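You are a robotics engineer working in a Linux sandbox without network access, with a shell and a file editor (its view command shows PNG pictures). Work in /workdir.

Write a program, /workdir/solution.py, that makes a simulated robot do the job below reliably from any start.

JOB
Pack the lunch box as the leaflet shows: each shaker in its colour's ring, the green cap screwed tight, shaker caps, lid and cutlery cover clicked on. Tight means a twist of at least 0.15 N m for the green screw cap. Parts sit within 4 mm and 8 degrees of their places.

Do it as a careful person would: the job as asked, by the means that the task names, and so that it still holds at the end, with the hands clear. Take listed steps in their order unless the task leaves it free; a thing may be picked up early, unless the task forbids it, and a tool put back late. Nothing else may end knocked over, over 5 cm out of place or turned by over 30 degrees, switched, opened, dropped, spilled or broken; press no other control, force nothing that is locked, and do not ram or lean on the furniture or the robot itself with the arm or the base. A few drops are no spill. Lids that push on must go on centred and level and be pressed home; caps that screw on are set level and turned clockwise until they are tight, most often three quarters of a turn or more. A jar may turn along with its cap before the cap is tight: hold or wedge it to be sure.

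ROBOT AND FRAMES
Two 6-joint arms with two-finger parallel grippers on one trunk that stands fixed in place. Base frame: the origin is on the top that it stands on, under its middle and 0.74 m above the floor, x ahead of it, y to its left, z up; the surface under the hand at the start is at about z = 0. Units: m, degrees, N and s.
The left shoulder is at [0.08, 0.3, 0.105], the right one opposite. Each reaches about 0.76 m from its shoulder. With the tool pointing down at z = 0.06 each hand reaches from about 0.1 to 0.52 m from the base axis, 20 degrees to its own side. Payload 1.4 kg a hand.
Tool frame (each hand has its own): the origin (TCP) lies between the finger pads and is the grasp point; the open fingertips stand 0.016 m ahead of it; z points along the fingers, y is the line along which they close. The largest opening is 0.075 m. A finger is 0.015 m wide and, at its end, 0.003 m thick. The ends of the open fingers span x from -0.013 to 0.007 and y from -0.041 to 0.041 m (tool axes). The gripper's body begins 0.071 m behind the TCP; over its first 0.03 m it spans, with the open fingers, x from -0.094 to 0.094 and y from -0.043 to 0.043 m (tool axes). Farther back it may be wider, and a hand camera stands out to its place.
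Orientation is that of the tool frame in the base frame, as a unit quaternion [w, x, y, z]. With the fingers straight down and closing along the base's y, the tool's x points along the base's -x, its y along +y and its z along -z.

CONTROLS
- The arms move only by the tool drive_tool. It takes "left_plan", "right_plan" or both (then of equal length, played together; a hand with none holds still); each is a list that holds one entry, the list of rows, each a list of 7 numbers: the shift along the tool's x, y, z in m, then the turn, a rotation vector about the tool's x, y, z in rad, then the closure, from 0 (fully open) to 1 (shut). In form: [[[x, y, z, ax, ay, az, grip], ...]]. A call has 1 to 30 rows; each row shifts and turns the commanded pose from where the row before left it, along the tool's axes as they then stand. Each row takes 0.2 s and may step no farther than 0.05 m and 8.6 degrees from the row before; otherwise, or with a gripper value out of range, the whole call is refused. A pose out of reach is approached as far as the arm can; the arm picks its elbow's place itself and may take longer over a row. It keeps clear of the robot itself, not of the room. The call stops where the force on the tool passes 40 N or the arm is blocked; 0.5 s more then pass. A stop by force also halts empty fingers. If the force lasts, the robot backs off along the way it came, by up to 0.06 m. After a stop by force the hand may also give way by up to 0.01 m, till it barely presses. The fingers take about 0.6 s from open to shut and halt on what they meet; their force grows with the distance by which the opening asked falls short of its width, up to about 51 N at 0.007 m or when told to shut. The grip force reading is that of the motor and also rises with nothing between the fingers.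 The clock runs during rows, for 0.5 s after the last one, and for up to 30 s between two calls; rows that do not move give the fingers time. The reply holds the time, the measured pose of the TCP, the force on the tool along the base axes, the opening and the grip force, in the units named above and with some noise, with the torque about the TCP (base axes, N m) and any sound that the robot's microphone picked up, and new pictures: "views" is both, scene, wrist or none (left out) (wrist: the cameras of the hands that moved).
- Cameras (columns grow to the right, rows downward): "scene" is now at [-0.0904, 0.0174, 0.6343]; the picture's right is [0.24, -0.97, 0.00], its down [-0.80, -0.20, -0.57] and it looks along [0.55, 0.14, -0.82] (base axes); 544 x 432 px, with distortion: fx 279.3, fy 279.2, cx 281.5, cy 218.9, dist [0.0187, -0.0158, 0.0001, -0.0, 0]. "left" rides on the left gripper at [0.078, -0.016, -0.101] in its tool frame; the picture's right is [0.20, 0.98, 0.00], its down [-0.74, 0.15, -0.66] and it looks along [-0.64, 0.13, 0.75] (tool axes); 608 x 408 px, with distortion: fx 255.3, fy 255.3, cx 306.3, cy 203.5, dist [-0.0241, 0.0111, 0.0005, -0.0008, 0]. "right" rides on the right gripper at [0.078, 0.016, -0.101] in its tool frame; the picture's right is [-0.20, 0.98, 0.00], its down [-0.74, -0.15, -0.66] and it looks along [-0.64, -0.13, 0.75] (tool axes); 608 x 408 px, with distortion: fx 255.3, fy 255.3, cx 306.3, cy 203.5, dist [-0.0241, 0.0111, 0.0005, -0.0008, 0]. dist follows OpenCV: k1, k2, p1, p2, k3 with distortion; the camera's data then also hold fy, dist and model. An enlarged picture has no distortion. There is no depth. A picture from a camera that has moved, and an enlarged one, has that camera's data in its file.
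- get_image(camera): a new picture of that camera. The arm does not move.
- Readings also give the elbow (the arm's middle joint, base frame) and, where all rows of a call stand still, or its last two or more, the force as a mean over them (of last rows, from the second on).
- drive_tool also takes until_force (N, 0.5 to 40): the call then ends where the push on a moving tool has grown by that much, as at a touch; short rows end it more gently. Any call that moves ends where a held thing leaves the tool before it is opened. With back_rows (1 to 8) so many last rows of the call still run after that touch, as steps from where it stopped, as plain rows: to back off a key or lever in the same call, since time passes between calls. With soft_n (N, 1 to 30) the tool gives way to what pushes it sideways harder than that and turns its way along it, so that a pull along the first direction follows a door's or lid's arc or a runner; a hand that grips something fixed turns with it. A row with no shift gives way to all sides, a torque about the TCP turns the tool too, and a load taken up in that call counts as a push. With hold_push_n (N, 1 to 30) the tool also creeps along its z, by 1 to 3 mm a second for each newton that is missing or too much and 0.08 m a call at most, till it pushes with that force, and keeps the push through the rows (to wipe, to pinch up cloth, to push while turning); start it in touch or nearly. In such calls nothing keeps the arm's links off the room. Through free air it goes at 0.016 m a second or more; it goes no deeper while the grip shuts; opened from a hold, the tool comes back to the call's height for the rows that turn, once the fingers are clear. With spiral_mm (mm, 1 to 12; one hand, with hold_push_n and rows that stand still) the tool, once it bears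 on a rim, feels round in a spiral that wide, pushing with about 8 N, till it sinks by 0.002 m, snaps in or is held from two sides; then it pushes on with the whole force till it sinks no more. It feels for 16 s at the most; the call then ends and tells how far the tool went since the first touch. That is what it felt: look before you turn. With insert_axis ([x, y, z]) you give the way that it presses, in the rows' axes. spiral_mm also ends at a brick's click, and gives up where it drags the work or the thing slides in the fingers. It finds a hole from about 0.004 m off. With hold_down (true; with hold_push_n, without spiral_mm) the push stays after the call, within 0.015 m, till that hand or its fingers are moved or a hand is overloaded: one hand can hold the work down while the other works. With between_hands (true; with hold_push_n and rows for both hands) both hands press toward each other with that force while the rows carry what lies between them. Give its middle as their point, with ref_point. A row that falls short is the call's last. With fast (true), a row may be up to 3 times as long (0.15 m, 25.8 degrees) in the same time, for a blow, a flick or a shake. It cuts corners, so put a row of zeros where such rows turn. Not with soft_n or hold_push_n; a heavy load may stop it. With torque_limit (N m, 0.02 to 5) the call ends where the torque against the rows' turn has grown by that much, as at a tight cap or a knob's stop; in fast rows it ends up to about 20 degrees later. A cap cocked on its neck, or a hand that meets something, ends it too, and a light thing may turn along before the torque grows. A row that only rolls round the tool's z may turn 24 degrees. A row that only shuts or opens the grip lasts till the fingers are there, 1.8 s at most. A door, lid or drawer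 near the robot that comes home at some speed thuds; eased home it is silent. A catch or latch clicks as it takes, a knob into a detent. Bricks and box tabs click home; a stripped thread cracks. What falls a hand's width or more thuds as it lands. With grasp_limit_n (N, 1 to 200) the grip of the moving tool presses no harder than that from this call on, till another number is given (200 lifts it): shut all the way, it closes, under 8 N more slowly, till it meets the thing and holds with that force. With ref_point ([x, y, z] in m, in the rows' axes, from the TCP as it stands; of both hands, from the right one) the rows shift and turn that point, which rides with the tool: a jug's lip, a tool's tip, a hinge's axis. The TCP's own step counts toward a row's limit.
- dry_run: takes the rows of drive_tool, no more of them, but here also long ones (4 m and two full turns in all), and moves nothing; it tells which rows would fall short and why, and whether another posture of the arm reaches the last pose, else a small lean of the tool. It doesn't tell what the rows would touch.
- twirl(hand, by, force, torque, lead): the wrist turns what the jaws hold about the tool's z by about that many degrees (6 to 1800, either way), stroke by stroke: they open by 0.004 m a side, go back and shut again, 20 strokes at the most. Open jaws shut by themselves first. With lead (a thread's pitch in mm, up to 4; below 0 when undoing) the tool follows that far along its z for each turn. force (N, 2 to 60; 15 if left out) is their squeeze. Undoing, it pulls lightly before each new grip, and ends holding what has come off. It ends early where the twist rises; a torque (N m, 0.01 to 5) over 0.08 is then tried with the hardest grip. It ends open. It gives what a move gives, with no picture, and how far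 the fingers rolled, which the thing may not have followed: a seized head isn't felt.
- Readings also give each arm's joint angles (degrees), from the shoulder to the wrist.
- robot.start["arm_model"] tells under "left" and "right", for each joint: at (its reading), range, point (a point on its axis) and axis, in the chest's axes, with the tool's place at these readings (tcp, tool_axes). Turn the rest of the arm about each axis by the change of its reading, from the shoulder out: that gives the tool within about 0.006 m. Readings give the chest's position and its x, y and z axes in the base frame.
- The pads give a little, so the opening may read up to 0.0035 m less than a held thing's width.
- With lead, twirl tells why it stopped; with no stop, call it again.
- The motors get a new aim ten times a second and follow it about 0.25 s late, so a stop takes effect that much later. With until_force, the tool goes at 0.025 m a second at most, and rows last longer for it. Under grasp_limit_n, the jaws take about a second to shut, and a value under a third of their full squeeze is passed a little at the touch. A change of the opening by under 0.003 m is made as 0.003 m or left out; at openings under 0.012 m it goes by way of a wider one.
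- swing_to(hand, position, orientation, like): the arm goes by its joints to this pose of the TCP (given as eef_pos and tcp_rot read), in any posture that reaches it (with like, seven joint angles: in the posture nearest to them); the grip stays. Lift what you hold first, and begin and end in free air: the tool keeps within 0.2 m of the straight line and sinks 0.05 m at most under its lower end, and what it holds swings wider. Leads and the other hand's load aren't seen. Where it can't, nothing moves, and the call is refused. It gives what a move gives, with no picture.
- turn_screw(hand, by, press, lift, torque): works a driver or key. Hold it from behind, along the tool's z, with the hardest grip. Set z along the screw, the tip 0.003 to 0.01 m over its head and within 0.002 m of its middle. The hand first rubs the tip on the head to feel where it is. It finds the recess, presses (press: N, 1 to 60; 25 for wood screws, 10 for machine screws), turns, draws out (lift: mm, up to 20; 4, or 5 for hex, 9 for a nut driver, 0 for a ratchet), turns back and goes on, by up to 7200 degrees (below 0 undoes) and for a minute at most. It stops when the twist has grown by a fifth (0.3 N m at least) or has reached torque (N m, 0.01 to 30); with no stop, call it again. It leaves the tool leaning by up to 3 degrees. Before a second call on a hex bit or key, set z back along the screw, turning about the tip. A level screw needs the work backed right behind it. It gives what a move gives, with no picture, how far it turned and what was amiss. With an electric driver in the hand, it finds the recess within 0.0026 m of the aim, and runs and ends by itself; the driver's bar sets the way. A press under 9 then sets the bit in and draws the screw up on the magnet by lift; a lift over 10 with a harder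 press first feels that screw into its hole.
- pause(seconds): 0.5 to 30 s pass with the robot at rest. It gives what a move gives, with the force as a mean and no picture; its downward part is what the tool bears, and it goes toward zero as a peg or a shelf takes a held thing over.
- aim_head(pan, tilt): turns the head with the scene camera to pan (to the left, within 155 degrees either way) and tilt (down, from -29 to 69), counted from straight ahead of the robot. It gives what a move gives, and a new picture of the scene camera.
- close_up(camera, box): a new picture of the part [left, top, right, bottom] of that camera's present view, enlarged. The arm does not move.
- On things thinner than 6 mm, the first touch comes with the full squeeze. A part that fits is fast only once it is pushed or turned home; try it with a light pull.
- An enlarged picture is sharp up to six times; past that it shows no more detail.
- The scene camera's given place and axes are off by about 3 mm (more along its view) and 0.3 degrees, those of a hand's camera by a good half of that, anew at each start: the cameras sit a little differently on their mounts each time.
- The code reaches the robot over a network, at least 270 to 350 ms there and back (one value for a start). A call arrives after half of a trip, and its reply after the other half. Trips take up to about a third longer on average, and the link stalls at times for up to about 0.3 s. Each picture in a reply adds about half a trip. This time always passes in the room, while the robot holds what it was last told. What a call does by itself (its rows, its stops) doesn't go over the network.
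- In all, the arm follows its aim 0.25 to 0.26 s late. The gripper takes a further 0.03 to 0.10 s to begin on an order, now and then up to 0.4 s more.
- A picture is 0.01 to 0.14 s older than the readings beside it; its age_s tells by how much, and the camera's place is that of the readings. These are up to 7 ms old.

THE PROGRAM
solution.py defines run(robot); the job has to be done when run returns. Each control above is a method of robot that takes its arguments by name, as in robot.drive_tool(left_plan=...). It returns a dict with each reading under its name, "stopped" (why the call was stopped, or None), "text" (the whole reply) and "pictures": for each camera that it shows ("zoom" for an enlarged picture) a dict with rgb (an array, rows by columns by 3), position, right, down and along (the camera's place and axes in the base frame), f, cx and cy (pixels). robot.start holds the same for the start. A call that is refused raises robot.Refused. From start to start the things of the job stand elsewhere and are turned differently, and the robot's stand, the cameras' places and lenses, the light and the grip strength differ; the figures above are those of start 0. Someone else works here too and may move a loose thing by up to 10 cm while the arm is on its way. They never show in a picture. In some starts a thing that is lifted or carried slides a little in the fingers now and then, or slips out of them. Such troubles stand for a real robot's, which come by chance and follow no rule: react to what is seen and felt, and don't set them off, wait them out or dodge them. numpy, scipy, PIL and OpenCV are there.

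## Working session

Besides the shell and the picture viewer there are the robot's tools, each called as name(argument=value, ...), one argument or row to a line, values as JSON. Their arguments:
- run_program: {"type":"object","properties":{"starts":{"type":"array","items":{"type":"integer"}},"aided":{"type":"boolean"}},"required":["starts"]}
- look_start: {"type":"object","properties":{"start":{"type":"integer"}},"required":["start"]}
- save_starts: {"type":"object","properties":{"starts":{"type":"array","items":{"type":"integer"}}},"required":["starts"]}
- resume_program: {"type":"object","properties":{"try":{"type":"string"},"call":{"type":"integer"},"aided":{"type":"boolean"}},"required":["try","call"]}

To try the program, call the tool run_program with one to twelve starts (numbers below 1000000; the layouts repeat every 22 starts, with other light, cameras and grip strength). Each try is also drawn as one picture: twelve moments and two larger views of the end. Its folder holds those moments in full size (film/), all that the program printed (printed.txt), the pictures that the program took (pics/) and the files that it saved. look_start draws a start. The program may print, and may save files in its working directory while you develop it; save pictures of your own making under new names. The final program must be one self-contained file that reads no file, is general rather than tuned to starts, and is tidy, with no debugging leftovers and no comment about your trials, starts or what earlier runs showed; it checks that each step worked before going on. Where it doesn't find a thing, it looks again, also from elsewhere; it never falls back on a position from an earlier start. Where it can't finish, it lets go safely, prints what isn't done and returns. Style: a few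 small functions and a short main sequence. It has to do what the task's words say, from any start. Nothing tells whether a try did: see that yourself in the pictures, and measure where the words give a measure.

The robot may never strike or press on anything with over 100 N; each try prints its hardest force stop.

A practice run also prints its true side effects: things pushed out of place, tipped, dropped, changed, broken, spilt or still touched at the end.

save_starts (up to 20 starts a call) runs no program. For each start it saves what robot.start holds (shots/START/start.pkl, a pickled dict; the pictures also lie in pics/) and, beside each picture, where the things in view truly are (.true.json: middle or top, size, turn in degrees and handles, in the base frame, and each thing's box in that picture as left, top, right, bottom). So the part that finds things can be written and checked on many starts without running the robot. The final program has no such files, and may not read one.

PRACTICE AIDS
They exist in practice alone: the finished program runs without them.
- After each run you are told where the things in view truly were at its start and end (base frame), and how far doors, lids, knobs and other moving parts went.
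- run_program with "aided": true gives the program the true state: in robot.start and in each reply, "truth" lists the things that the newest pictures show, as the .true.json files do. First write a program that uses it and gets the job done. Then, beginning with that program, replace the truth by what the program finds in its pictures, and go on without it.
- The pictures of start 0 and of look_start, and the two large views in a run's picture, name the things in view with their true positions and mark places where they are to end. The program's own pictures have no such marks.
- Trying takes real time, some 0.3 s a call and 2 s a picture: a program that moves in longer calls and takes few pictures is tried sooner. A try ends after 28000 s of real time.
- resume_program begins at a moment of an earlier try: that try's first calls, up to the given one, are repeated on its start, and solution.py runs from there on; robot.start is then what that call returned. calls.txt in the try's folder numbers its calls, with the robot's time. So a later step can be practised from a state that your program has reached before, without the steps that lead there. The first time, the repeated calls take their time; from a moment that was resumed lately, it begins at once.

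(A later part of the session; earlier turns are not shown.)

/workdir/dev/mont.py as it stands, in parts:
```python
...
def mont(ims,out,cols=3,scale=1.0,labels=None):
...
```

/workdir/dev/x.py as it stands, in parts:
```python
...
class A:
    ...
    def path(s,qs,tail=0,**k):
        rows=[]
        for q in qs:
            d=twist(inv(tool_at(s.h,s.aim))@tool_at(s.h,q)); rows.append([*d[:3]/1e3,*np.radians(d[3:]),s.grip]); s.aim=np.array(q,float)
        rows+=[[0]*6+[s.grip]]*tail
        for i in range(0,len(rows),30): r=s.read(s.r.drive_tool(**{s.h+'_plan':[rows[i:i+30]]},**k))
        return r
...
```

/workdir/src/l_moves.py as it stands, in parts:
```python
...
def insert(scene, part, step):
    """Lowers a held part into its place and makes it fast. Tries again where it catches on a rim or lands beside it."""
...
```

run_program(
  starts=[312,313,314,315,316,317,318,319,320,321,324,328],
  aided=false,
)

```text
start 312: the program ran to its end; ended at 1883 s after 873 calls; force stops 0; side effects: none; picture: runs/051_start312/film.png
truly, at the start (base frame, m): lunch box middle [0.323, -0.131, 0.021], turned -89.0 degrees; long divider middle [0.481, -0.174, 0.024], turned -83.0 degrees; short divider middle [0.437, -0.179, 0.024], turned -83.0 degrees; ice pack middle [0.291, -0.365, 0.018], turned -176.0 degrees; frittata square middle [0.414, -0.292, 0.019], turned 11.0 degrees; frittata square middle [0.343, -0.516, 0.015], turned -14.0 degrees; orange tomato middle [0.406, -0.363, 0.018], turned 130.0 degrees; orange tomato middle [0.309, -0.305, 0.012], turned -150.0 degrees; orange tomato middle [0.55, -0.412, 0.012], turned 149.0 degrees; dressing pot middle [0.104, -0.026, 0.022], turned 83.0 degrees; salt shaker middle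 [0.082, -0.518, 0.022], turned -61.0 degrees; pepper shaker middle [0.246, -0.465, 0.022], turned 57.0 degrees; travel fork middle [0.421, 0.079, 0.016], turned -92.0 degrees; travel spoon middle [0.474, 0.077, 0.016], turned -92.0 degrees; green screw cap middle [0.146, -0.41, 0.008], turned -77.0 degrees; white shaker cap middle [0.528, -0.525, 0.006], turned -170.0 degrees
truly, at the end (base frame, m): lunch box middle [0.322, -0.134, 0.021], turned -89.0 degrees; travel fork middle [0.309, -0.134, 0.063], turned -89.0 degrees; travel spoon middle [0.336, -0.135, 0.063], turned -89.0 degrees; lunch box lid middle [0.322, -0.134, 0.054], turned 91.0 degrees; cutlery cover middle [0.322, -0.134, 0.077], turned 91.0 degrees; frittata wedge middle [0.272, -0.62, 0.025], turned 0.0 degrees; frittata wedge middle [0.272, -0.78, 0.025], turned 0.0 degrees; frittata board middle [0.338, -0.7, 0.006], turned -90.0 degrees; frittata wedge middle [0.404, -0.7, 0.025], turned 180.0 degrees
The lunch box is packed.

start 313: the program ran to its end; ended at 1960 s after 915 calls; force stops 0; side effects: none; picture: runs/051_start313/film.png
truly, at the start (base frame, m): lunch box middle [0.243, 0.207, 0.021], turned 177.0 degrees; long divider middle [0.453, 0.167, 0.024], turned -108.0 degrees; short divider middle [0.411, 0.181, 0.024], turned -108.0 degrees; ice pack middle [0.181, -0.206, 0.018], turned 17.0 degrees; frittata square middle [0.39, -0.093, 0.021], turned -72.0 degrees; frittata square middle [0.28, 0.02, 0.015], turned -88.0 degrees; orange tomato middle [0.331, -0.074, 0.012], turned 92.0 degrees; orange tomato middle [0.322, -0.122, 0.012], turned -72.0 degrees; orange tomato middle [0.105, -0.084, 0.012], turned 172.0 degrees; dressing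 pot middle [0.35, -0.192, 0.022], turned 160.0 degrees; salt shaker middle [0.226, 0.005, 0.022], turned 175.0 degrees; pepper shaker middle [0.245, -0.049, 0.022], turned -59.0 degrees; travel fork middle [0.352, 0.407, 0.016], turned -122.0 degrees; travel spoon middle [0.396, 0.379, 0.016], turned -122.0 degrees; green screw cap middle [0.356, 0.049, 0.008], turned 171.0 degrees; white shaker cap middle [0.434, -0.218, 0.006], turned 10.0 degrees
truly, at the end (base frame, m): lunch box middle [0.255, 0.174, 0.021], turned -135.0 degrees; travel fork middle [0.246, 0.183, 0.063], turned -135.0 degrees; travel spoon middle [0.264, 0.163, 0.063], turned -136.0 degrees; lunch box lid middle [0.255, 0.174, 0.054], turned 45.0 degrees; cutlery cover middle [0.255, 0.174, 0.077], turned 45.0 degrees; frittata wedge middle [0.272, -0.48, 0.025], turned 0.0 degrees; frittata wedge middle [0.272, -0.4, 0.025], turned 0.0 degrees; frittata wedge middle [0.404, -0.48, 0.025], turned 180.0 degrees; frittata wedge middle [0.272, -0.32, 0.025], turned 0.0 degrees; frittata board middle [0.338, -0.4, 0.006], turned -90.0 degrees; serving platter middle [0.365, -0.69, 0.008], turned -90.0 degrees; frittata wedge middle [0.404, -0.4, 0.025], turned 180.0 degrees; pepper tin middle [0.16, 0.845, 0.009], turned 4.0 degrees; cutlery rest middle [0.375, 0.395, 0.006], turned -122.0 degrees
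Trouble: the right arm was stopped: stopped in row 4 (right hand): the held thing left the tool; the commanded pose is now the measured one
The lunch box is packed.

start 314: the program ran to its end; ended at 1741 s after 818 calls; force stops 0; side effects: none; picture: runs/051_start314/film.png
truly, at the start (base frame, m): lunch box middle [0.251, 0.362, 0.021], turned 132.0 degrees; long divider middle [0.483, 0.363, 0.024], turned -84.0 degrees; short divider middle [0.439, 0.358, 0.024], turned -84.0 degrees; ice pack middle [0.172, 0.15, 0.018], turned -169.0 degrees; frittata square middle [0.381, 0.096, 0.021], turned -40.0 degrees; frittata square middle [0.463, -0.032, 0.015], turned 157.0 degrees; orange tomato middle [0.469, 0.131, 0.018], turned 25.0 degrees; orange tomato middle [0.644, 0.079, 0.012], turned -162.0 degrees; orange tomato middle [0.425, 0.237, 0.012], turned -26.0 degrees; dressing pot middle [0.285, -0.048, 0.022], turned 94.0 degrees; salt shaker middle [0.063, 0.064, 0.022], turned 171.0 degrees; pepper shaker middle [0.124, -0.032, 0.022], turned -144.0 degrees; travel fork middle [0.416, 0.583, 0.016], turned -87.0 degrees; travel spoon middle [0.469, 0.586, 0.016], turned -87.0 degrees; green screw cap middle [0.332, 0.19, 0.008], turned -88.0 degrees; white shaker cap middle [0.275, 0.078, 0.006], turned -115.0 degrees
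truly, at the end (base frame, m): lunch box middle [0.262, 0.377, 0.021], turned 112.0 degrees; travel fork middle [0.275, 0.382, 0.063], turned 112.0 degrees; travel spoon middle [0.252, 0.37, 0.063], turned 113.0 degrees; lunch box lid middle [0.262, 0.377, 0.054], turned 113.0 degrees; cutlery cover middle [0.262, 0.377, 0.077], turned -67.0 degrees; tomato dish middle [0.24, -0.765, 0.005], turned -90.0 degrees; serving platter middle [0.365, -0.49, 0.008], turned -90.0 degrees
The lunch box is packed.

start 315: the program ran to its end; ended at 1660 s after 763 calls; force stops 0; side effects: none; picture: runs/051_start315/film.png
truly, at the start (base frame, m): lunch box middle [0.3, 0.132, 0.021], turned -91.0 degrees; long divider middle [0.487, 0.163, 0.024], turned -77.0 degrees; short divider middle [0.444, 0.153, 0.024], turned -77.0 degrees; ice pack middle [0.315, -0.055, 0.018], turned -90.0 degrees; frittata square middle [0.431, -0.011, 0.019], turned 37.0 degrees; frittata square middle [0.25, -0.063, 0.015], turned -98.0 degrees; orange tomato middle [0.576, -0.112, 0.012], turned -27.0 degrees; orange tomato middle [0.508, -0.128, 0.018], turned -76.0 degrees; orange tomato middle [0.362, -0.218, 0.012], turned -68.0 degrees; dressing pot middle [0.136, 0.048, 0.022], turned -99.0 degrees; salt shaker middle [0.252, -0.143, 0.022], turned 76.0 degrees; pepper shaker middle [0.542, -0.226, 0.022], turned -44.0 degrees; travel fork middle [0.428, 0.376, 0.016], turned -69.0 degrees; travel spoon middle [0.478, 0.395, 0.016], turned -69.0 degrees; green screw cap middle [0.148, 0.175, 0.008], turned -144.0 degrees; white shaker cap middle [0.114, -0.156, 0.006], turned -32.0 degrees
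truly, at the end (base frame, m): lunch box middle [0.296, 0.131, 0.021], turned -92.0 degrees; travel fork middle [0.282, 0.131, 0.063], turned -92.0 degrees; travel spoon middle [0.308, 0.129, 0.063], turned -92.0 degrees; lunch box lid middle [0.296, 0.131, 0.054], turned 89.0 degrees; cutlery cover middle [0.296, 0.131, 0.077], turned 89.0 degrees; frittata wedge middle [0.272, -0.48, 0.025], turned 0.0 degrees; frittata wedge middle [0.272, -0.4, 0.025], turned 0.0 degrees; frittata wedge middle [0.404, -0.48, 0.025], turned 180.0 degrees; serving platter middle [0.365, -0.69, 0.008], turned -90.0 degrees; frittata board middle [0.338, -0.4, 0.006], turned -90.0 degrees; frittata wedge middle [0.272, -0.32, 0.025], turned 0.0 degrees; pepper tin middle [0.16, 0.845, 0.009], turned 4.0 degrees; frittata wedge middle [0.404, -0.4, 0.025], turned 180.0 degrees
The lunch box is packed.

start 316: the program ran to its end; ended at 1858 s after 859 calls; force stops 0; side effects: none; picture: runs/051_start316/film.png
truly, at the start (base frame, m): lunch box middle [0.312, 0.055, 0.021], turned -90.0 degrees; long divider middle [0.486, 0.061, 0.024], turned -88.0 degrees; short divider middle [0.442, 0.06, 0.024], turned -88.0 degrees; ice pack middle [0.592, -0.343, 0.018], turned -111.0 degrees; frittata square middle [0.387, -0.344, 0.015], turned 108.0 degrees; frittata square middle [0.273, -0.116, 0.015], turned 112.0 degrees; orange tomato middle [0.484, -0.314, 0.012], turned -17.0 degrees; orange tomato middle [0.326, -0.242, 0.012], turned 84.0 degrees; orange tomato middle [0.224, -0.197, 0.012], turned 118.0 degrees; dressing pot middle [0.175, 0.123, 0.022], turned -97.0 degrees; salt shaker middle [0.186, -0.111, 0.022], turned 106.0 degrees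; pepper shaker middle [0.249, -0.264, 0.022], turned -56.0 degrees; travel fork middle [0.43, 0.309, 0.016], turned -99.0 degrees; travel spoon middle [0.482, 0.301, 0.016], turned -99.0 degrees; green screw cap middle [0.255, -0.335, 0.008], turned 165.0 degrees; white shaker cap middle [0.175, -0.171, 0.006], turned 20.0 degrees
truly, at the end (base frame, m): lunch box middle [0.309, 0.056, 0.021], turned -90.0 degrees; travel fork middle [0.295, 0.057, 0.063], turned -90.0 degrees; travel spoon middle [0.321, 0.056, 0.063], turned -90.0 degrees; lunch box lid middle [0.309, 0.056, 0.054], turned -90.0 degrees; cutlery cover middle [0.309, 0.056, 0.077], turned 90.0 degrees; pepper tin middle [0.16, 0.745, 0.009], turned 4.0 degrees; frittata wedge middle [0.272, -0.42, 0.025], turned 0.0 degrees; frittata board middle [0.338, -0.5, 0.006], turned -90.0 degrees; frittata wedge middle [0.404, -0.58, 0.025], turned 180.0 degrees; frittata wedge middle [0.404, -0.5, 0.025], turned 180.0 degrees; frittata wedge middle [0.404, -0.42, 0.025], turned 180.0 degrees
Trouble: the right hand cannot get there with the ice pack
The lunch box is packed.

start 317: the program ran to its end; ended at 1764 s after 836 calls; force stops 0; side effects: none; picture: runs/051_start317/film.png
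truly, at the start (base frame, m): lunch box middle [0.302, 0.268, 0.021], turned -90.0 degrees; long divider middle [0.459, 0.253, 0.024], turned -94.0 degrees; short divider middle [0.415, 0.256, 0.024], turned -94.0 degrees; ice pack middle [0.126, -0.133, 0.018], turned 95.0 degrees; frittata square middle [0.306, -0.04, 0.015], turned 69.0 degrees; frittata square middle [0.389, -0.046, 0.021], turned -124.0 degrees; orange tomato middle [0.475, 0.117, 0.012], turned 4.0 degrees; orange tomato middle [0.244, 0.095, 0.012], turned 142.0 degrees; orange tomato middle [0.278, -0.147, 0.012], turned -122.0 degrees; dressing pot middle [0.149, 0.156, 0.022], turned -137.0 degrees; salt shaker middle [0.092, 0.092, 0.022], turned -87.0 degrees; pepper shaker middle [0.619, 0.02, 0.022], turned -162.0 degrees; travel fork middle [0.401, 0.498, 0.016], turned -68.0 degrees; travel spoon middle [0.45, 0.517, 0.016], turned -68.0 degrees; green screw cap middle [0.326, 0.059, 0.008], turned 21.0 degrees; white shaker cap middle [0.1, -0.023, 0.006], turned -53.0 degrees
truly, at the end (base frame, m): lunch box middle [0.299, 0.272, 0.021], turned -90.0 degrees; travel fork middle [0.286, 0.272, 0.063], turned -90.0 degrees; travel spoon middle [0.312, 0.27, 0.063], turned -90.0 degrees; lunch box lid middle [0.299, 0.272, 0.054], turned 90.0 degrees; cutlery cover middle [0.299, 0.272, 0.077], turned 90.0 degrees; frittata wedge middle [0.272, -0.38, 0.025], turned 0.0 degrees; serving platter middle [0.365, -0.59, 0.008], turned -90.0 degrees; frittata wedge middle [0.272, -0.3, 0.025], turned 0.0 degrees; frittata wedge middle [0.404, -0.38, 0.025], turned 180.0 degrees; cutlery rest middle [0.424, 0.51, 0.006], turned -68.0 degrees; frittata board middle [0.338, -0.3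, 0.006], turned -90.0 degrees
The lunch box is packed.

start 318: the program ran to its end; ended at 3085 s after 1211 calls; force stops 0; side effects: none; picture: runs/051_start318/film.png
truly, at the start (base frame, m): lunch box middle [0.292, 0.152, 0.021], turned -89.0 degrees; long divider middle [0.502, 0.14, 0.024], turned -84.0 degrees; short divider middle [0.458, 0.135, 0.024], turned -84.0 degrees; ice pack middle [0.277, -0.083, 0.018], turned -99.0 degrees; frittata square middle [0.562, -0.211, 0.015], turned -156.0 degrees; frittata square middle [0.41, 0.046, 0.015], turned -3.0 degrees; orange tomato middle [0.077, 0.041, 0.012], turned -155.0 degrees; orange tomato middle [0.507, -0.044, 0.018], turned -38.0 degrees; orange tomato middle [0.43, -0.238, 0.012], turned 21.0 degrees; dressing pot middle [0.117, -0.108, 0.022], turned 65.0 degrees; salt shaker middle [0.159, 0.146, 0.022], turned 16.0 degrees; pepper shaker middle [0.282, -0.004, 0.022], turned 26.0 degrees; travel fork middle [0.454, 0.36, 0.016], turned -85.0 degrees; travel spoon middle [0.506, 0.365, 0.016], turned -85.0 degrees; green screw cap middle [0.17, -0.206, 0.008], turned -71.0 degrees; white shaker cap middle [0.231, -0.234, 0.006], turned -77.0 degrees
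truly, at the end (base frame, m): lunch box middle [0.292, 0.152, 0.021], turned -89.0 degrees; long divider middle [0.538, 0.153, 0.013], turned -90.0 degrees; short divider middle [0.457, 0.135, 0.024], turned -84.0 degrees; ice pack middle [0.277, -0.083, 0.018], turned -99.0 degrees; frittata square middle [0.562, -0.211, 0.015], turned -156.0 degrees; frittata square middle [0.41, 0.046, 0.015], turned -3.0 degrees; orange tomato middle [0.077, 0.041, 0.012], turned -155.0 degrees; orange tomato middle [0.507, -0.044, 0.018], turned -38.0 degrees; orange tomato middle [0.43, -0.238, 0.012], turned 21.0 degrees; dressing pot middle [0.117, -0.108, 0.022], turned 65.0 degrees; salt shaker middle [0.159, 0.146, 0.022], turned 16.0 degrees; pepper shaker middle [0.282, -0.004, 0.022], turned 26.0 degrees; travel fork middle [0.454, 0.36, 0.016], turned -85.0 degrees; travel spoon middle [0.506, 0.365, 0.016], turned -85.0 degrees; green screw cap middle [0.17, -0.206, 0.008], turned -71.0 degrees; white shaker cap middle [0.231, -0.234, 0.006], turned -77.0 degrees
Trouble: the left arm was stopped: stopped in row 5 (left hand): the held thing left the tool; the commanded pose is now the measured one
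Trouble: the long divider is not where it was
Trouble: no hand can get at the long divider
Trouble: the long divider is not where it was
Trouble: the long divider is not where it was
Trouble: not found: long divider
Trouble: not found: long divider
Trouble: not found: long divider
Trouble: the long divider is not where it was
Trouble: no hand can get at the long divider
Not done: long divider, short divider, frittata 1, frittata 2, ice pack, tomato 1, tomato 2, tomato 3, pepper shaker, salt shaker, pot, black cap, white cap, green cap, lid, spoon, fork, cover

start 319: the program ran to its end; ended at 4360 s after 1813 calls; force stops 0; side effects: none; picture: runs/051_start319/film.png
truly, at the start (base frame, m): lunch box middle [0.305, 0.039, 0.021], turned -93.0 degrees; long divider middle [0.492, 0.08, 0.024], turned -85.0 degrees; short divider middle [0.448, 0.076, 0.024], turned -85.0 degrees; ice pack middle [0.13, -0.087, 0.018], turned 91.0 degrees; frittata square middle [0.233, -0.154, 0.015], turned 39.0 degrees; frittata square middle [0.371, -0.177, 0.021], turned 88.0 degrees; orange tomato middle [0.616, -0.272, 0.012], turned 40.0 degrees; orange tomato middle [0.286, -0.221, 0.012], turned 77.0 degrees; orange tomato middle [0.418, -0.24, 0.018], turned 146.0 degrees; dressing pot middle [0.152, 0.072, 0.022], turned 98.0 degrees; salt shaker middle [0.315, -0.134, 0.022], turned 76.0 degrees; pepper shaker middle [0.55, -0.279, 0.022], turned -56.0 degrees; travel fork middle [0.429, 0.279, 0.016], turned -92.0 degrees; travel spoon middle [0.482, 0.278, 0.016], turned -92.0 degrees; green screw cap middle [0.202, -0.31, 0.008], turned 2.0 degrees; white shaker cap middle [0.269, -0.321, 0.006], turned 24.0 degrees
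truly, at the end (base frame, m): lunch box middle [0.305, 0.039, 0.021], turned -93.0 degrees; long divider middle [0.305, 0.039, 0.022], turned -93.0 degrees; short divider middle [0.305, 0.039, 0.022], turned -3.0 degrees; ice pack middle [0.342, 0.093, 0.022], turned 87.0 degrees; frittata square middle [0.27, 0.07, 0.019], turned 87.0 degrees; frittata square middle [0.273, 0.121, 0.019], turned 178.0 degrees; orange tomato middle [0.266, -0.014, 0.016], turned 114.0 degrees; orange tomato middle [0.267, 0.017, 0.016], turned 151.0 degrees; orange tomato middle [0.265, -0.048, 0.016], turned -127.0 degrees; dressing pot middle [0.339, 0.008, 0.026], turned 24.0 degrees; salt shaker middle [0.337, -0.03, 0.026], turned 117.0 degrees; pepper shaker middle [0.336, -0.059, 0.026], turned -89.0 degrees; travel fork middle [0.43, 0.282, 0.016], turned -91.0 degrees; travel spoon middle [0.482, 0.278, 0.016], turned -92.0 degrees; green screw cap middle [0.339, 0.008, 0.046], turned -132.0 degrees; white shaker cap middle [0.337, -0.03, 0.046], turned 112.0 degrees
Trouble: the left arm was stopped: stopped in row 11 (left hand): the held thing left the tool; the commanded pose is now the measured one
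Trouble: the lid is not where it was
Trouble: the lid is not where it was
Trouble: the lid is not where it was
Trouble: the lid is not where it was
Trouble: the lid is not where it was
Trouble: the lid is not where it was
Trouble: the lid is not where it was
Trouble: the lid is not where it was
Trouble: the lid is not where it was
Not done: lid, spoon, fork, cover

start 320: the program ran to its end; ended at 1756 s after 824 calls; force stops 0; side effects: none; picture: runs/051_start320/film.png
truly, at the start (base frame, m): lunch box middle [0.242, 0.378, 0.021], turned -9.0 degrees; long divider middle [0.485, 0.383, 0.024], turned -99.0 degrees; short divider middle [0.442, 0.39, 0.024], turned -99.0 degrees; ice pack middle [0.217, -0.005, 0.018], turned -33.0 degrees; frittata square middle [0.221, 0.226, 0.015], turned -58.0 degrees; frittata square middle [0.356, 0.072, 0.019], turned -67.0 degrees; orange tomato middle [0.364, -0.004, 0.012], turned -135.0 degrees; orange tomato middle [0.612, 0.098, 0.012], turned 14.0 degrees; orange tomato middle [0.493, 0.15, 0.018], turned 133.0 degrees; dressing pot middle [0.364, 0.237, 0.022], turned 143.0 degrees; salt shaker middle [0.158, 0.138, 0.022], turned 127.0 degrees; pepper shaker middle [0.278, 0.117, 0.022], turned -14.0 degrees; travel fork middle [0.438, 0.587, 0.016], turned -73.0 degrees; travel spoon middle [0.489, 0.602, 0.016], turned -73.0 degrees; green screw cap middle [0.521, -0.003, 0.008], turned -158.0 degrees; white shaker cap middle [0.432, 0.273, 0.006], turned -43.0 degrees
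truly, at the end (base frame, m): lunch box middle [0.262, 0.406, 0.021], turned -48.0 degrees; travel fork middle [0.252, 0.398, 0.063], turned -48.0 degrees; travel spoon middle [0.271, 0.414, 0.063], turned -48.0 degrees; lunch box lid middle [0.262, 0.406, 0.054], turned -48.0 degrees; cutlery cover middle [0.262, 0.406, 0.077], turned 132.0 degrees; tomato dish middle [0.24, -0.765, 0.005], turned -90.0 degrees; serving platter middle [0.365, -0.49, 0.008], turned -90.0 degrees
The lunch box is packed.

start 321: the program ran to its end; ended at 1992 s after 920 calls; force stops 1, the hardest at 41 N; side effects: none; picture: runs/051_start321/film.png
truly, at the start (base frame, m): lunch box middle [0.195, 0.459, 0.021], turned -94.0 degrees; long divider middle [0.489, 0.422, 0.024], turned -83.0 degrees; short divider middle [0.445, 0.416, 0.024], turned -83.0 degrees; ice pack middle [0.589, 0.123, 0.018], turned 92.0 degrees; frittata square middle [0.37, 0.3, 0.021], turned -44.0 degrees; frittata square middle [0.403, 0.111, 0.015], turned -163.0 degrees; orange tomato middle [0.319, 0.191, 0.012], turned 17.0 degrees; orange tomato middle [0.39, 0.204, 0.018], turned -67.0 degrees; orange tomato middle [0.229, 0.082, 0.012], turned 163.0 degrees; dressing pot middle [0.256, 0.214, 0.022], turned -126.0 degrees; salt shaker middle [0.18, 0.051, 0.022], turned 51.0 degrees; pepper shaker middle [0.252, 0.286, 0.022], turned 22.0 degrees; travel fork middle [0.365, 0.674, 0.016], turned -118.0 degrees; travel spoon middle [0.412, 0.65, 0.016], turned -118.0 degrees; green screw cap middle [0.072, 0.13, 0.008], turned -111.0 degrees; white shaker cap middle [0.313, 0.457, 0.006], turned -139.0 degrees
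truly, at the end (base frame, m): lunch box middle [0.165, 0.508, 0.021], turned -45.0 degrees; travel fork middle [0.154, 0.498, 0.063], turned -45.0 degrees; travel spoon middle [0.174, 0.517, 0.063], turned -46.0 degrees; lunch box lid middle [0.165, 0.508, 0.054], turned 134.0 degrees; cutlery cover middle [0.165, 0.508, 0.077], turned 134.0 degrees; cutlery rest middle [0.39, 0.664, 0.006], turned -118.0 degrees; serving platter middle [0.365, -0.39, 0.008], turned -90.0 degrees
The lunch box is packed.

start 324: the program ran to its end; ended at 1998 s after 954 calls; force stops 0; side effects: none; picture: runs/051_start324/film.png
truly, at the start (base frame, m): lunch box middle [0.201, 0.517, 0.021], turned -90.0 degrees; long divider middle [0.369, 0.505, 0.024], turned -90.0 degrees; short divider middle [0.325, 0.505, 0.024], turned -90.0 degrees; ice pack middle [0.205, 0.255, 0.018], turned 4.0 degrees; frittata square middle [0.423, 0.111, 0.015], turned 38.0 degrees; frittata square middle [0.204, 0.17, 0.015], turned 155.0 degrees; orange tomato middle [0.309, 0.356, 0.012], turned 144.0 degrees; orange tomato middle [0.472, 0.286, 0.012], turned 107.0 degrees; orange tomato middle [0.288, 0.209, 0.018], turned 68.0 degrees; salt shaker middle [-0.044, 0.152, 0.022], turned -130.0 degrees; pepper shaker middle [0.013, 0.45, 0.022], turned 163.0 degrees; travel fork middle [0.268, 0.735, 0.016], turned -105.0 degrees; travel spoon middle [0.319, 0.722, 0.016], turned -105.0 degrees; green screw cap middle [-0.039, 0.259, 0.008], turned -74.0 degrees; white shaker cap middle [-0.045, 0.422, 0.006], turned 89.0 degrees; black shaker cap middle [0.115, 0.161, 0.006], turned -20.0 degrees
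truly, at the end (base frame, m): lunch box middle [0.201, 0.512, 0.021], turned -90.0 degrees; travel fork middle [0.19, 0.512, 0.063], turned -90.0 degrees; travel spoon middle [0.216, 0.51, 0.063], turned -90.0 degrees; lunch box lid middle [0.201, 0.512, 0.054], turned 90.0 degrees; cutlery cover middle [0.201, 0.512, 0.077], turned 90.0 degrees; cutlery rest middle [0.262, 0.712, 0.006], turned -128.0 degrees; divider holder middle [0.348, 0.505, 0.009], turned -90.0 degrees; serving platter middle [0.265, -0.34, 0.008], turned -90.0 degrees
Trouble: the left arm was stopped: out of reach
Trouble: the cover has slipped in the fingers
Trouble: the left hand cannot get there with the cover
The lunch box is packed.

start 328: the program ran to its end; ended at 3748 s after 1941 calls; force stops 2, the hardest at 40 N; side effects: none; picture: runs/051_start328/film.png
truly, at the start (base frame, m): lunch box middle [0.253, 0.581, 0.021], turned -160.0 degrees; long divider middle [0.485, 0.44, 0.024], turned -94.0 degrees; short divider middle [0.441, 0.443, 0.024], turned -94.0 degrees; ice pack middle [0.291, 0.218, 0.018], turned 177.0 degrees; frittata square middle [0.569, 0.203, 0.015], turned -160.0 degrees; frittata square middle [0.157, 0.219, 0.015], turned -65.0 degrees; orange tomato middle [0.329, 0.375, 0.012], turned -101.0 degrees; orange tomato middle [0.509, 0.138, 0.018], turned 83.0 degrees; orange tomato middle [0.398, 0.05, 0.012], turned -51.0 degrees; dressing pot middle [0.288, 0.093, 0.022], turned 121.0 degrees; salt shaker middle [0.096, 0.421, 0.022], turned -27.0 degrees; pepper shaker middle [0.384, 0.326, 0.022], turned -154.0 degrees; travel fork middle [0.426, 0.695, 0.016], turned -97.0 degrees; travel spoon middle [0.479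, 0.689, 0.016], turned -97.0 degrees; green screw cap middle [0.564, 0.089, 0.008], turned 98.0 degrees; white shaker cap middle [0.163, 0.442, 0.006], turned 108.0 degrees
truly, at the end (base frame, m): lunch box middle [0.244, 0.574, 0.021], turned -161.0 degrees; long divider middle [0.244, 0.574, 0.022], turned -161.0 degrees; short divider middle [0.245, 0.574, 0.022], turned -71.0 degrees; ice pack middle [0.309, 0.558, 0.022], turned -161.0 degrees; frittata square middle [0.31, 0.634, 0.019], turned -160.0 degrees; frittata square middle [0.261, 0.617, 0.019], turned -70.0 degrees; orange tomato middle [0.18, 0.589, 0.016], turned -94.0 degrees; orange tomato middle [0.149, 0.578, 0.016], turned 118.0 degrees; dressing pot middle [0.229, 0.531, 0.026], turned -174.0 degrees; salt shaker middle [0.166, 0.509, 0.026], turned -73.0 degrees; pepper shaker middle [0.193, 0.518, 0.026], turned -119.0 degrees; travel spoon middle [0.479, 0.689, 0.016], turned -97.0 degrees; green screw cap middle [0.564, 0.089, 0.008], turned 98.0 degrees; white shaker cap middle [0.163, 0.442, 0.006], turned 108.0 degrees; black shaker cap middle [0.27, 0.392, 0.006], turned 124.0 degrees; lunch box lid middle [0.135, 0.81, 0.02], turned 178.0 degrees
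Trouble: the black cap does not go into its place
Trouble: the black cap does not go into its place
Trouble: the black cap does not go into its place
Trouble: the black cap does not go into its place
Trouble: the black cap does not go into its place
Trouble: the black cap does not go into its place
Trouble: the black cap does not go into its place
Trouble: the black cap has slipped in the fingers
Trouble: the black cap does not go into its place
Trouble: the left arm was stopped: out of reach
Not done: black cap, white cap, green cap, lid, spoon, fork, cover
```

```bash
cd /workdir && cmp solution.py tmp/solution_049.py && for s in 318 319 328; do ls runs/051_start$s/pics/*.png | wc -l; done; python3 - <<'EOF'
import glob,os
for s in (318,):
    fs=sorted(glob.glob('runs/051_start%d/pics/*.png'%s),key=lambda f:int(os.path.basename(f).split('_')[0]))
    print(' '.join(os.path.basename(f)[:-4] for f in fs[:130]))
EOF
```

```text
591
669
271
000_scene 000_left 000_right 009_scene 010_zoom 011_zoom 012_scene 013_zoom 014_zoom 015_scene 016_zoom 017_zoom 018_scene 019_zoom 020_zoom 021_scene 022_zoom 023_zoom 024_scene 025_zoom 026_zoom 037_left 039_left 043_left 046_left 048_left 051_left 055_left 058_left 060_left 064_left 068_left 072_left 079_right 083_right 086_right 089_right 091_right 093_right 096_right 098_right 102_right 105_right 109_right 111_right 119_left 132_zoom 145_scene 146_zoom 147_zoom 148_scene 149_zoom 150_zoom 151_scene 152_zoom 153_zoom 154_scene 155_zoom 156_zoom 157_scene 158_zoom 159_zoom 160_scene 161_zoom 162_zoom 167_scene 168_zoom 169_zoom 170_scene 171_zoom 172_zoom 173_scene 174_zoom 175_zoom 176_scene 177_zoom 178_zoom 179_scene 180_zoom 181_zoom 182_scene 183_zoom 184_zoom 187_left 189_left 195_right 200_left 202_left 204_left 210_right 212_right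 218_left 220_left 222_left 226_left 228_left 232_right 238_left 240_left 242_left 247_right 249_right 253_left 259_right 264_left 267_left 269_left 271_left 277_scene 278_zoom 279_zoom 280_scene 281_zoom 282_zoom 283_scene 284_zoom 285_zoom 286_scene 287_zoom 288_zoom 289_scene 290_zoom 291_zoom 292_scene 293_zoom 294_zoom 299_scene 300_zoom 301_zoom 302_scene
```

View /workdir/runs/051_start319/film.png

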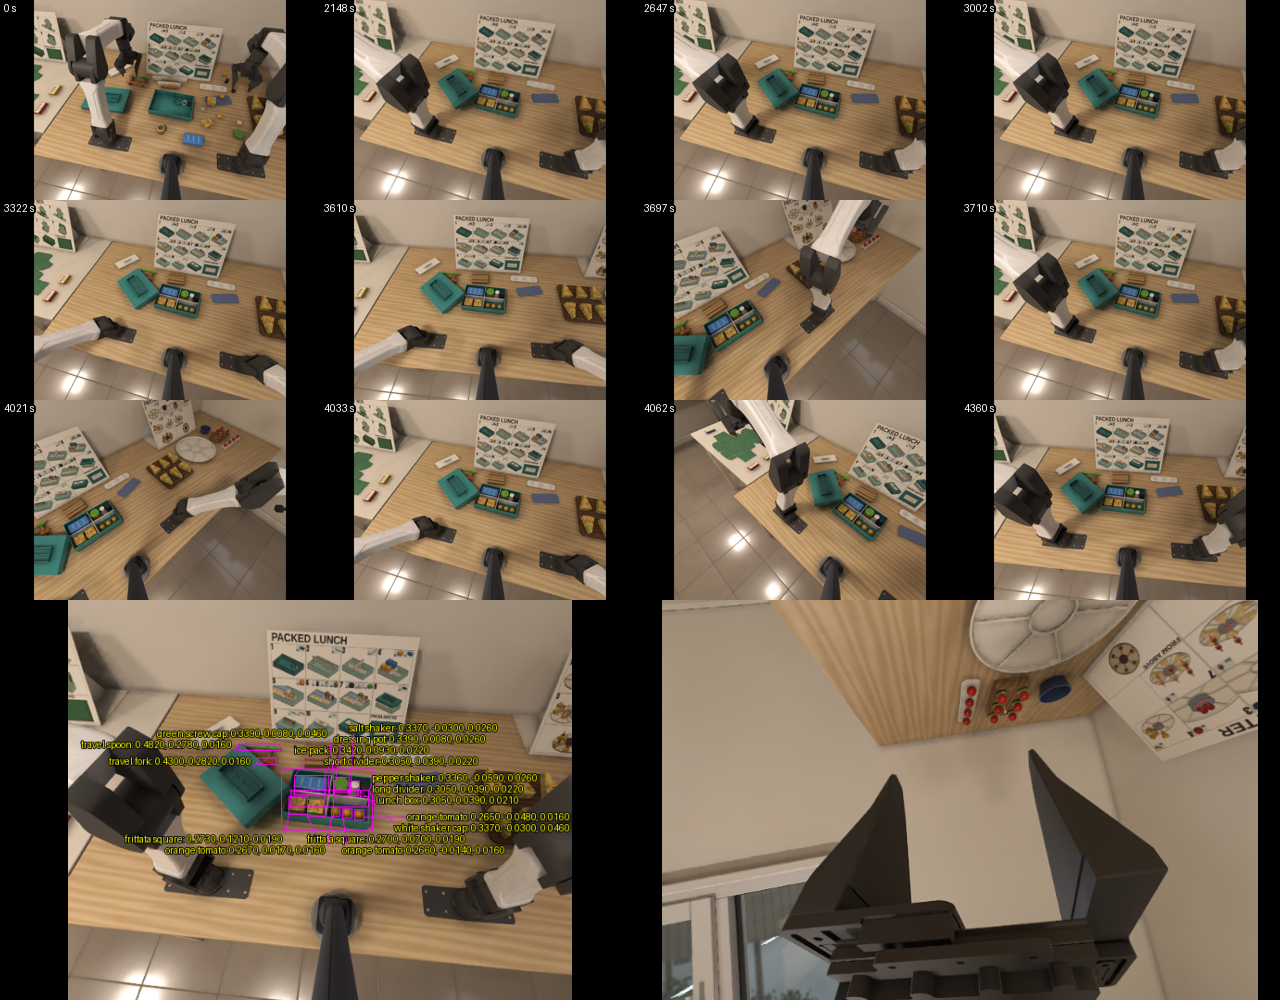

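```bash
cd /workdir && cat > dev/pp.py <<'EOF'
"""pp.py RUN_startN cols scale pic...: montage of saved pictures by number."""
import sys,glob,os; sys.path.insert(0,'/workdir/dev')
from mont import mont
fs=[glob.glob('/workdir/runs/%s/pics/%03d_*.png'%(sys.argv[1],int(n)))[0] for n in sys.argv[4:]]
import cv2
ims=[cv2.imread(f)[:,:,::-1] for f in fs]
ims=[cv2.resize(i,None,fx=min(608/i.shape[1],440/i.shape[0]),fy=min(608/i.shape[1],440/i.shape[0]),interpolation=cv2.INTER_AREA) for i in ims]
mont(ims,'/workdir/tmp/a.png',int(sys.argv[2]),float(sys.argv[3]),[os.path.basename(f)[:-4] for f in fs])
EOF
cat > dev/ls.py <<'EOF'
import glob,os,sys
fs=sorted(glob.glob('/workdir/runs/%s/pics/*.png'%sys.argv[1]),key=lambda f:int(os.path.basename(f).split('_')[0]))
print(' '.join(os.path.basename(f)[:-4].replace('_left','L').replace('_right','R').replace('_zoom','z').replace('_scene','S') for f in fs if int(sys.argv[2])<=int(os.path.basename(f).split('_')[0])<=int(sys.argv[3])))
EOF
python3 dev/ls.py 051_start319 700 1000; python3 dev/ls.py 051_start318 270 480;  python3 dev/ls.py 051_start328 0 700; python3 dev/pp.py 051_start318 3 1 119 132 161 187 269 271
```

```text
705S 706z 714L 717L 719L 739S 740z 741z 742S 743z 744z 745S 746z 747z 748S 749z 750z 751S 752z 753z 754S 755z 756z 761S 762z 763z 764S 765z 766z 767S 768z 769z 770S 771z 772z 773S 774z 775z 776S 777z 778z 782R 788L 790L 792L 796R 798R 800R 802R 807L 809L 811L 813L 816L 819L 821L 826S 827z 835L 837L 843S 844z 845z 846S 847z 848z 849S 850z 851z 852S 853z 854z 855S 856z 857z 858S 859z 860z 865S 866z 867z 868S 869z 870z 871S 872z 873z 874S 875z 876z 877S 878z 879z 880S 881z 882z 886R 892L 894L 899S 900z 908L 910L 916S 917z 918z 919S 920z 921z 922S 923z 924z 925S 926z 927z 928S 929z 930z 931S 932z 933z 938S 939z 940z 941S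 942z 943z 944S 945z 946z 947S 948z 949z 950S 951z 952z 953S 954z 955z 959R 965L 967L 969L 973R 975R 977R 979R 983L 985L 987L 990L 993L 996L 999L
271L 277S 278z 279z 280S 281z 282z 283S 284z 285z 286S 287z 288z 289S 290z 291z 292S 293z 294z 299S 300z 301z 302S 303z 304z 305S 306z 307z 308S 309z 310z 311S 312z 313z 314S 315z 316z 319L 321L 326R 331L 333L 335L 340R 343R 348L 350L 352L 355L 358L 362R 367L 369L 371L 376R 378R 382L 387R 393L 395L 397L 403S 404z 405z 406S 407z 408z 409S 410z 411z 412S 413z 414z 415S 416z 417z 418S 419z 420z 425S 426z 427z 428S 429z 430z 431S 432z 433z 434S 435z 436z 437S 438z 439z 440S 441z 442z 445L 447L 452R 456L 459L 461L 466R 468R 473L 475L 478L
000S 000L 000R 009S 010z 011z 012S 013z 014z 015S 016z 017z 018S 019z 020z 021S 022z 023z 024S 025z 026z 037L 040L 043L 046L 049L 051L 054L 058L 061L 064L 067L 071L 079R 081R 084R 086R 089R 091R 094R 096R 099R 101R 103R 106R 112S 113z 114z 115S 116z 117z 118S 119z 120z 121S 122z 123z 124S 125z 126z 127S 128z 129z 135S 136z 137z 138S 139z 140z 141S 142z 143z 144S 145z 146z 147S 148z 149z 150S 151z 152z 155L 159L 161L 163L 166L 168L 170L 172L 178R 183L 185L 187L 190L 195R 201L 207R 212L 216L 219L 221L 223L 226L 228L 230L 233L 244z 247L 248z 263L 266L 277z 280L 281z 295L 299L 301z 318L 319z 329L 334L 337L 339z 357L 358z 370L 375L 378L 381z 393L 394z 409L 414L 417L 419z 433L 434z 447L 450L 452z 475L 476z 490L 494L 496z 507L 508z 522L 525L 527z 538L 539z 552L 555L 557z 568L 569z 586L 589L 591z 602L 603z 619L 622L 624z 635L 636z 666L 667z 696L 697z
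```

View /workdir/tmp/a.png

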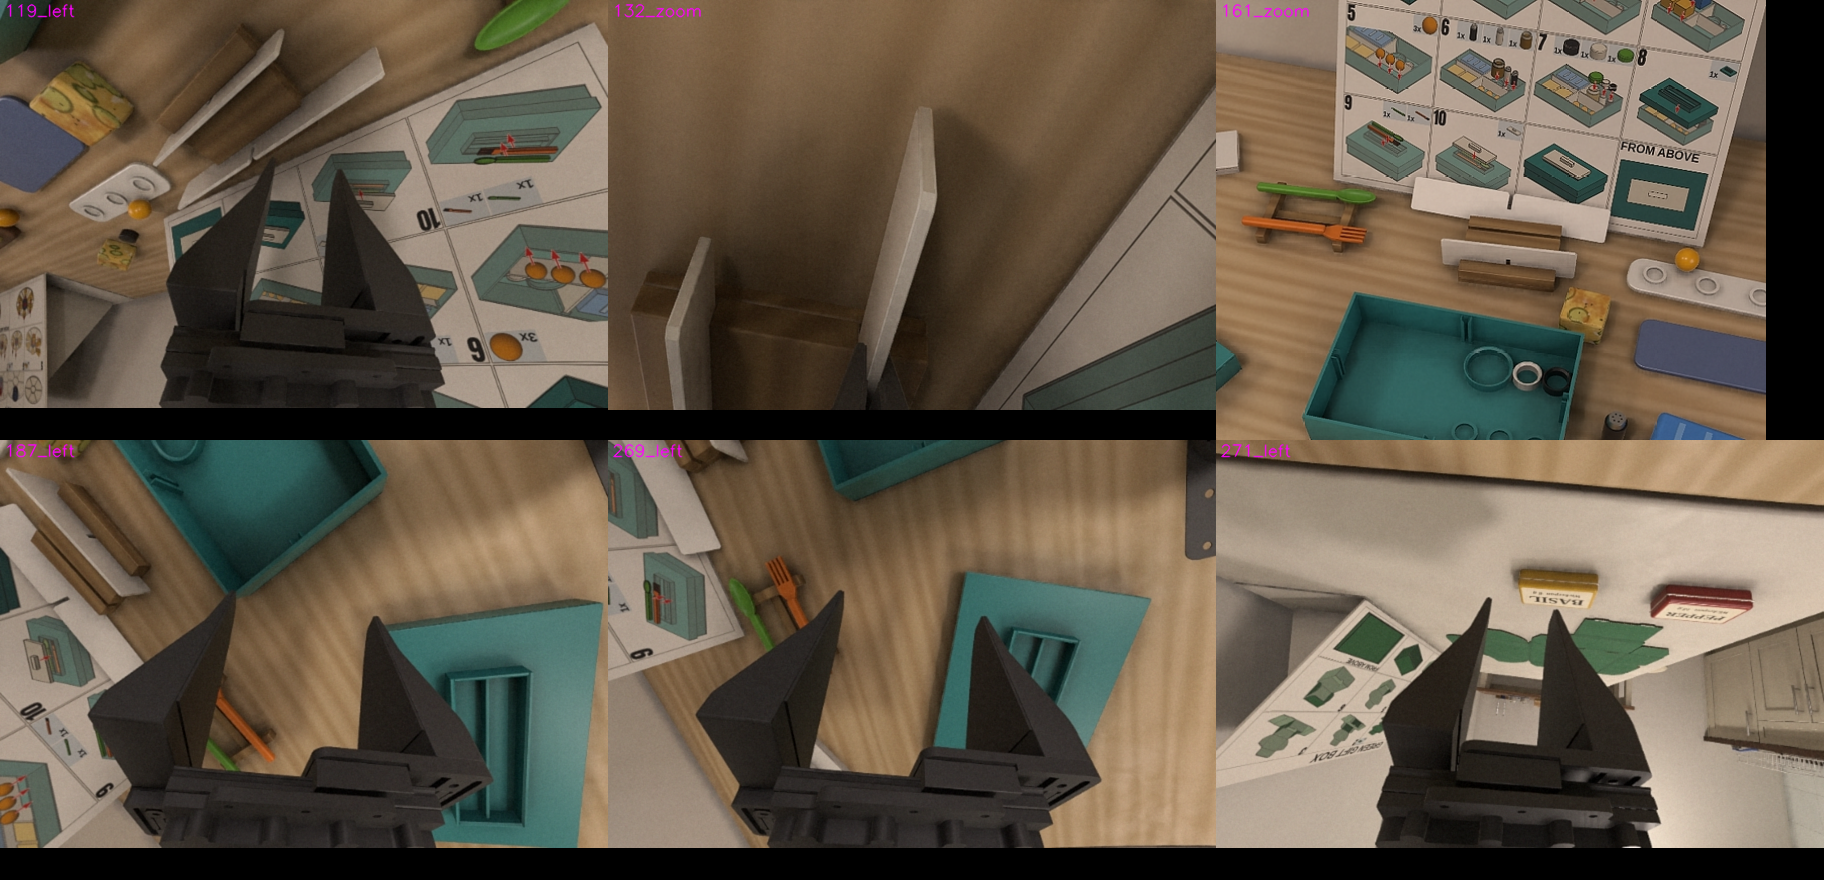

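```bash
cd /workdir && python3 dev/pp.py 051_start319 3 1 706 719 756 827 835 837; cp tmp/a.png tmp/b.png; python3 dev/pp.py 051_start328 4 0.8 552 555 557 568 569 586 589 591 602 603 667 697
```

```text
(no output)
```

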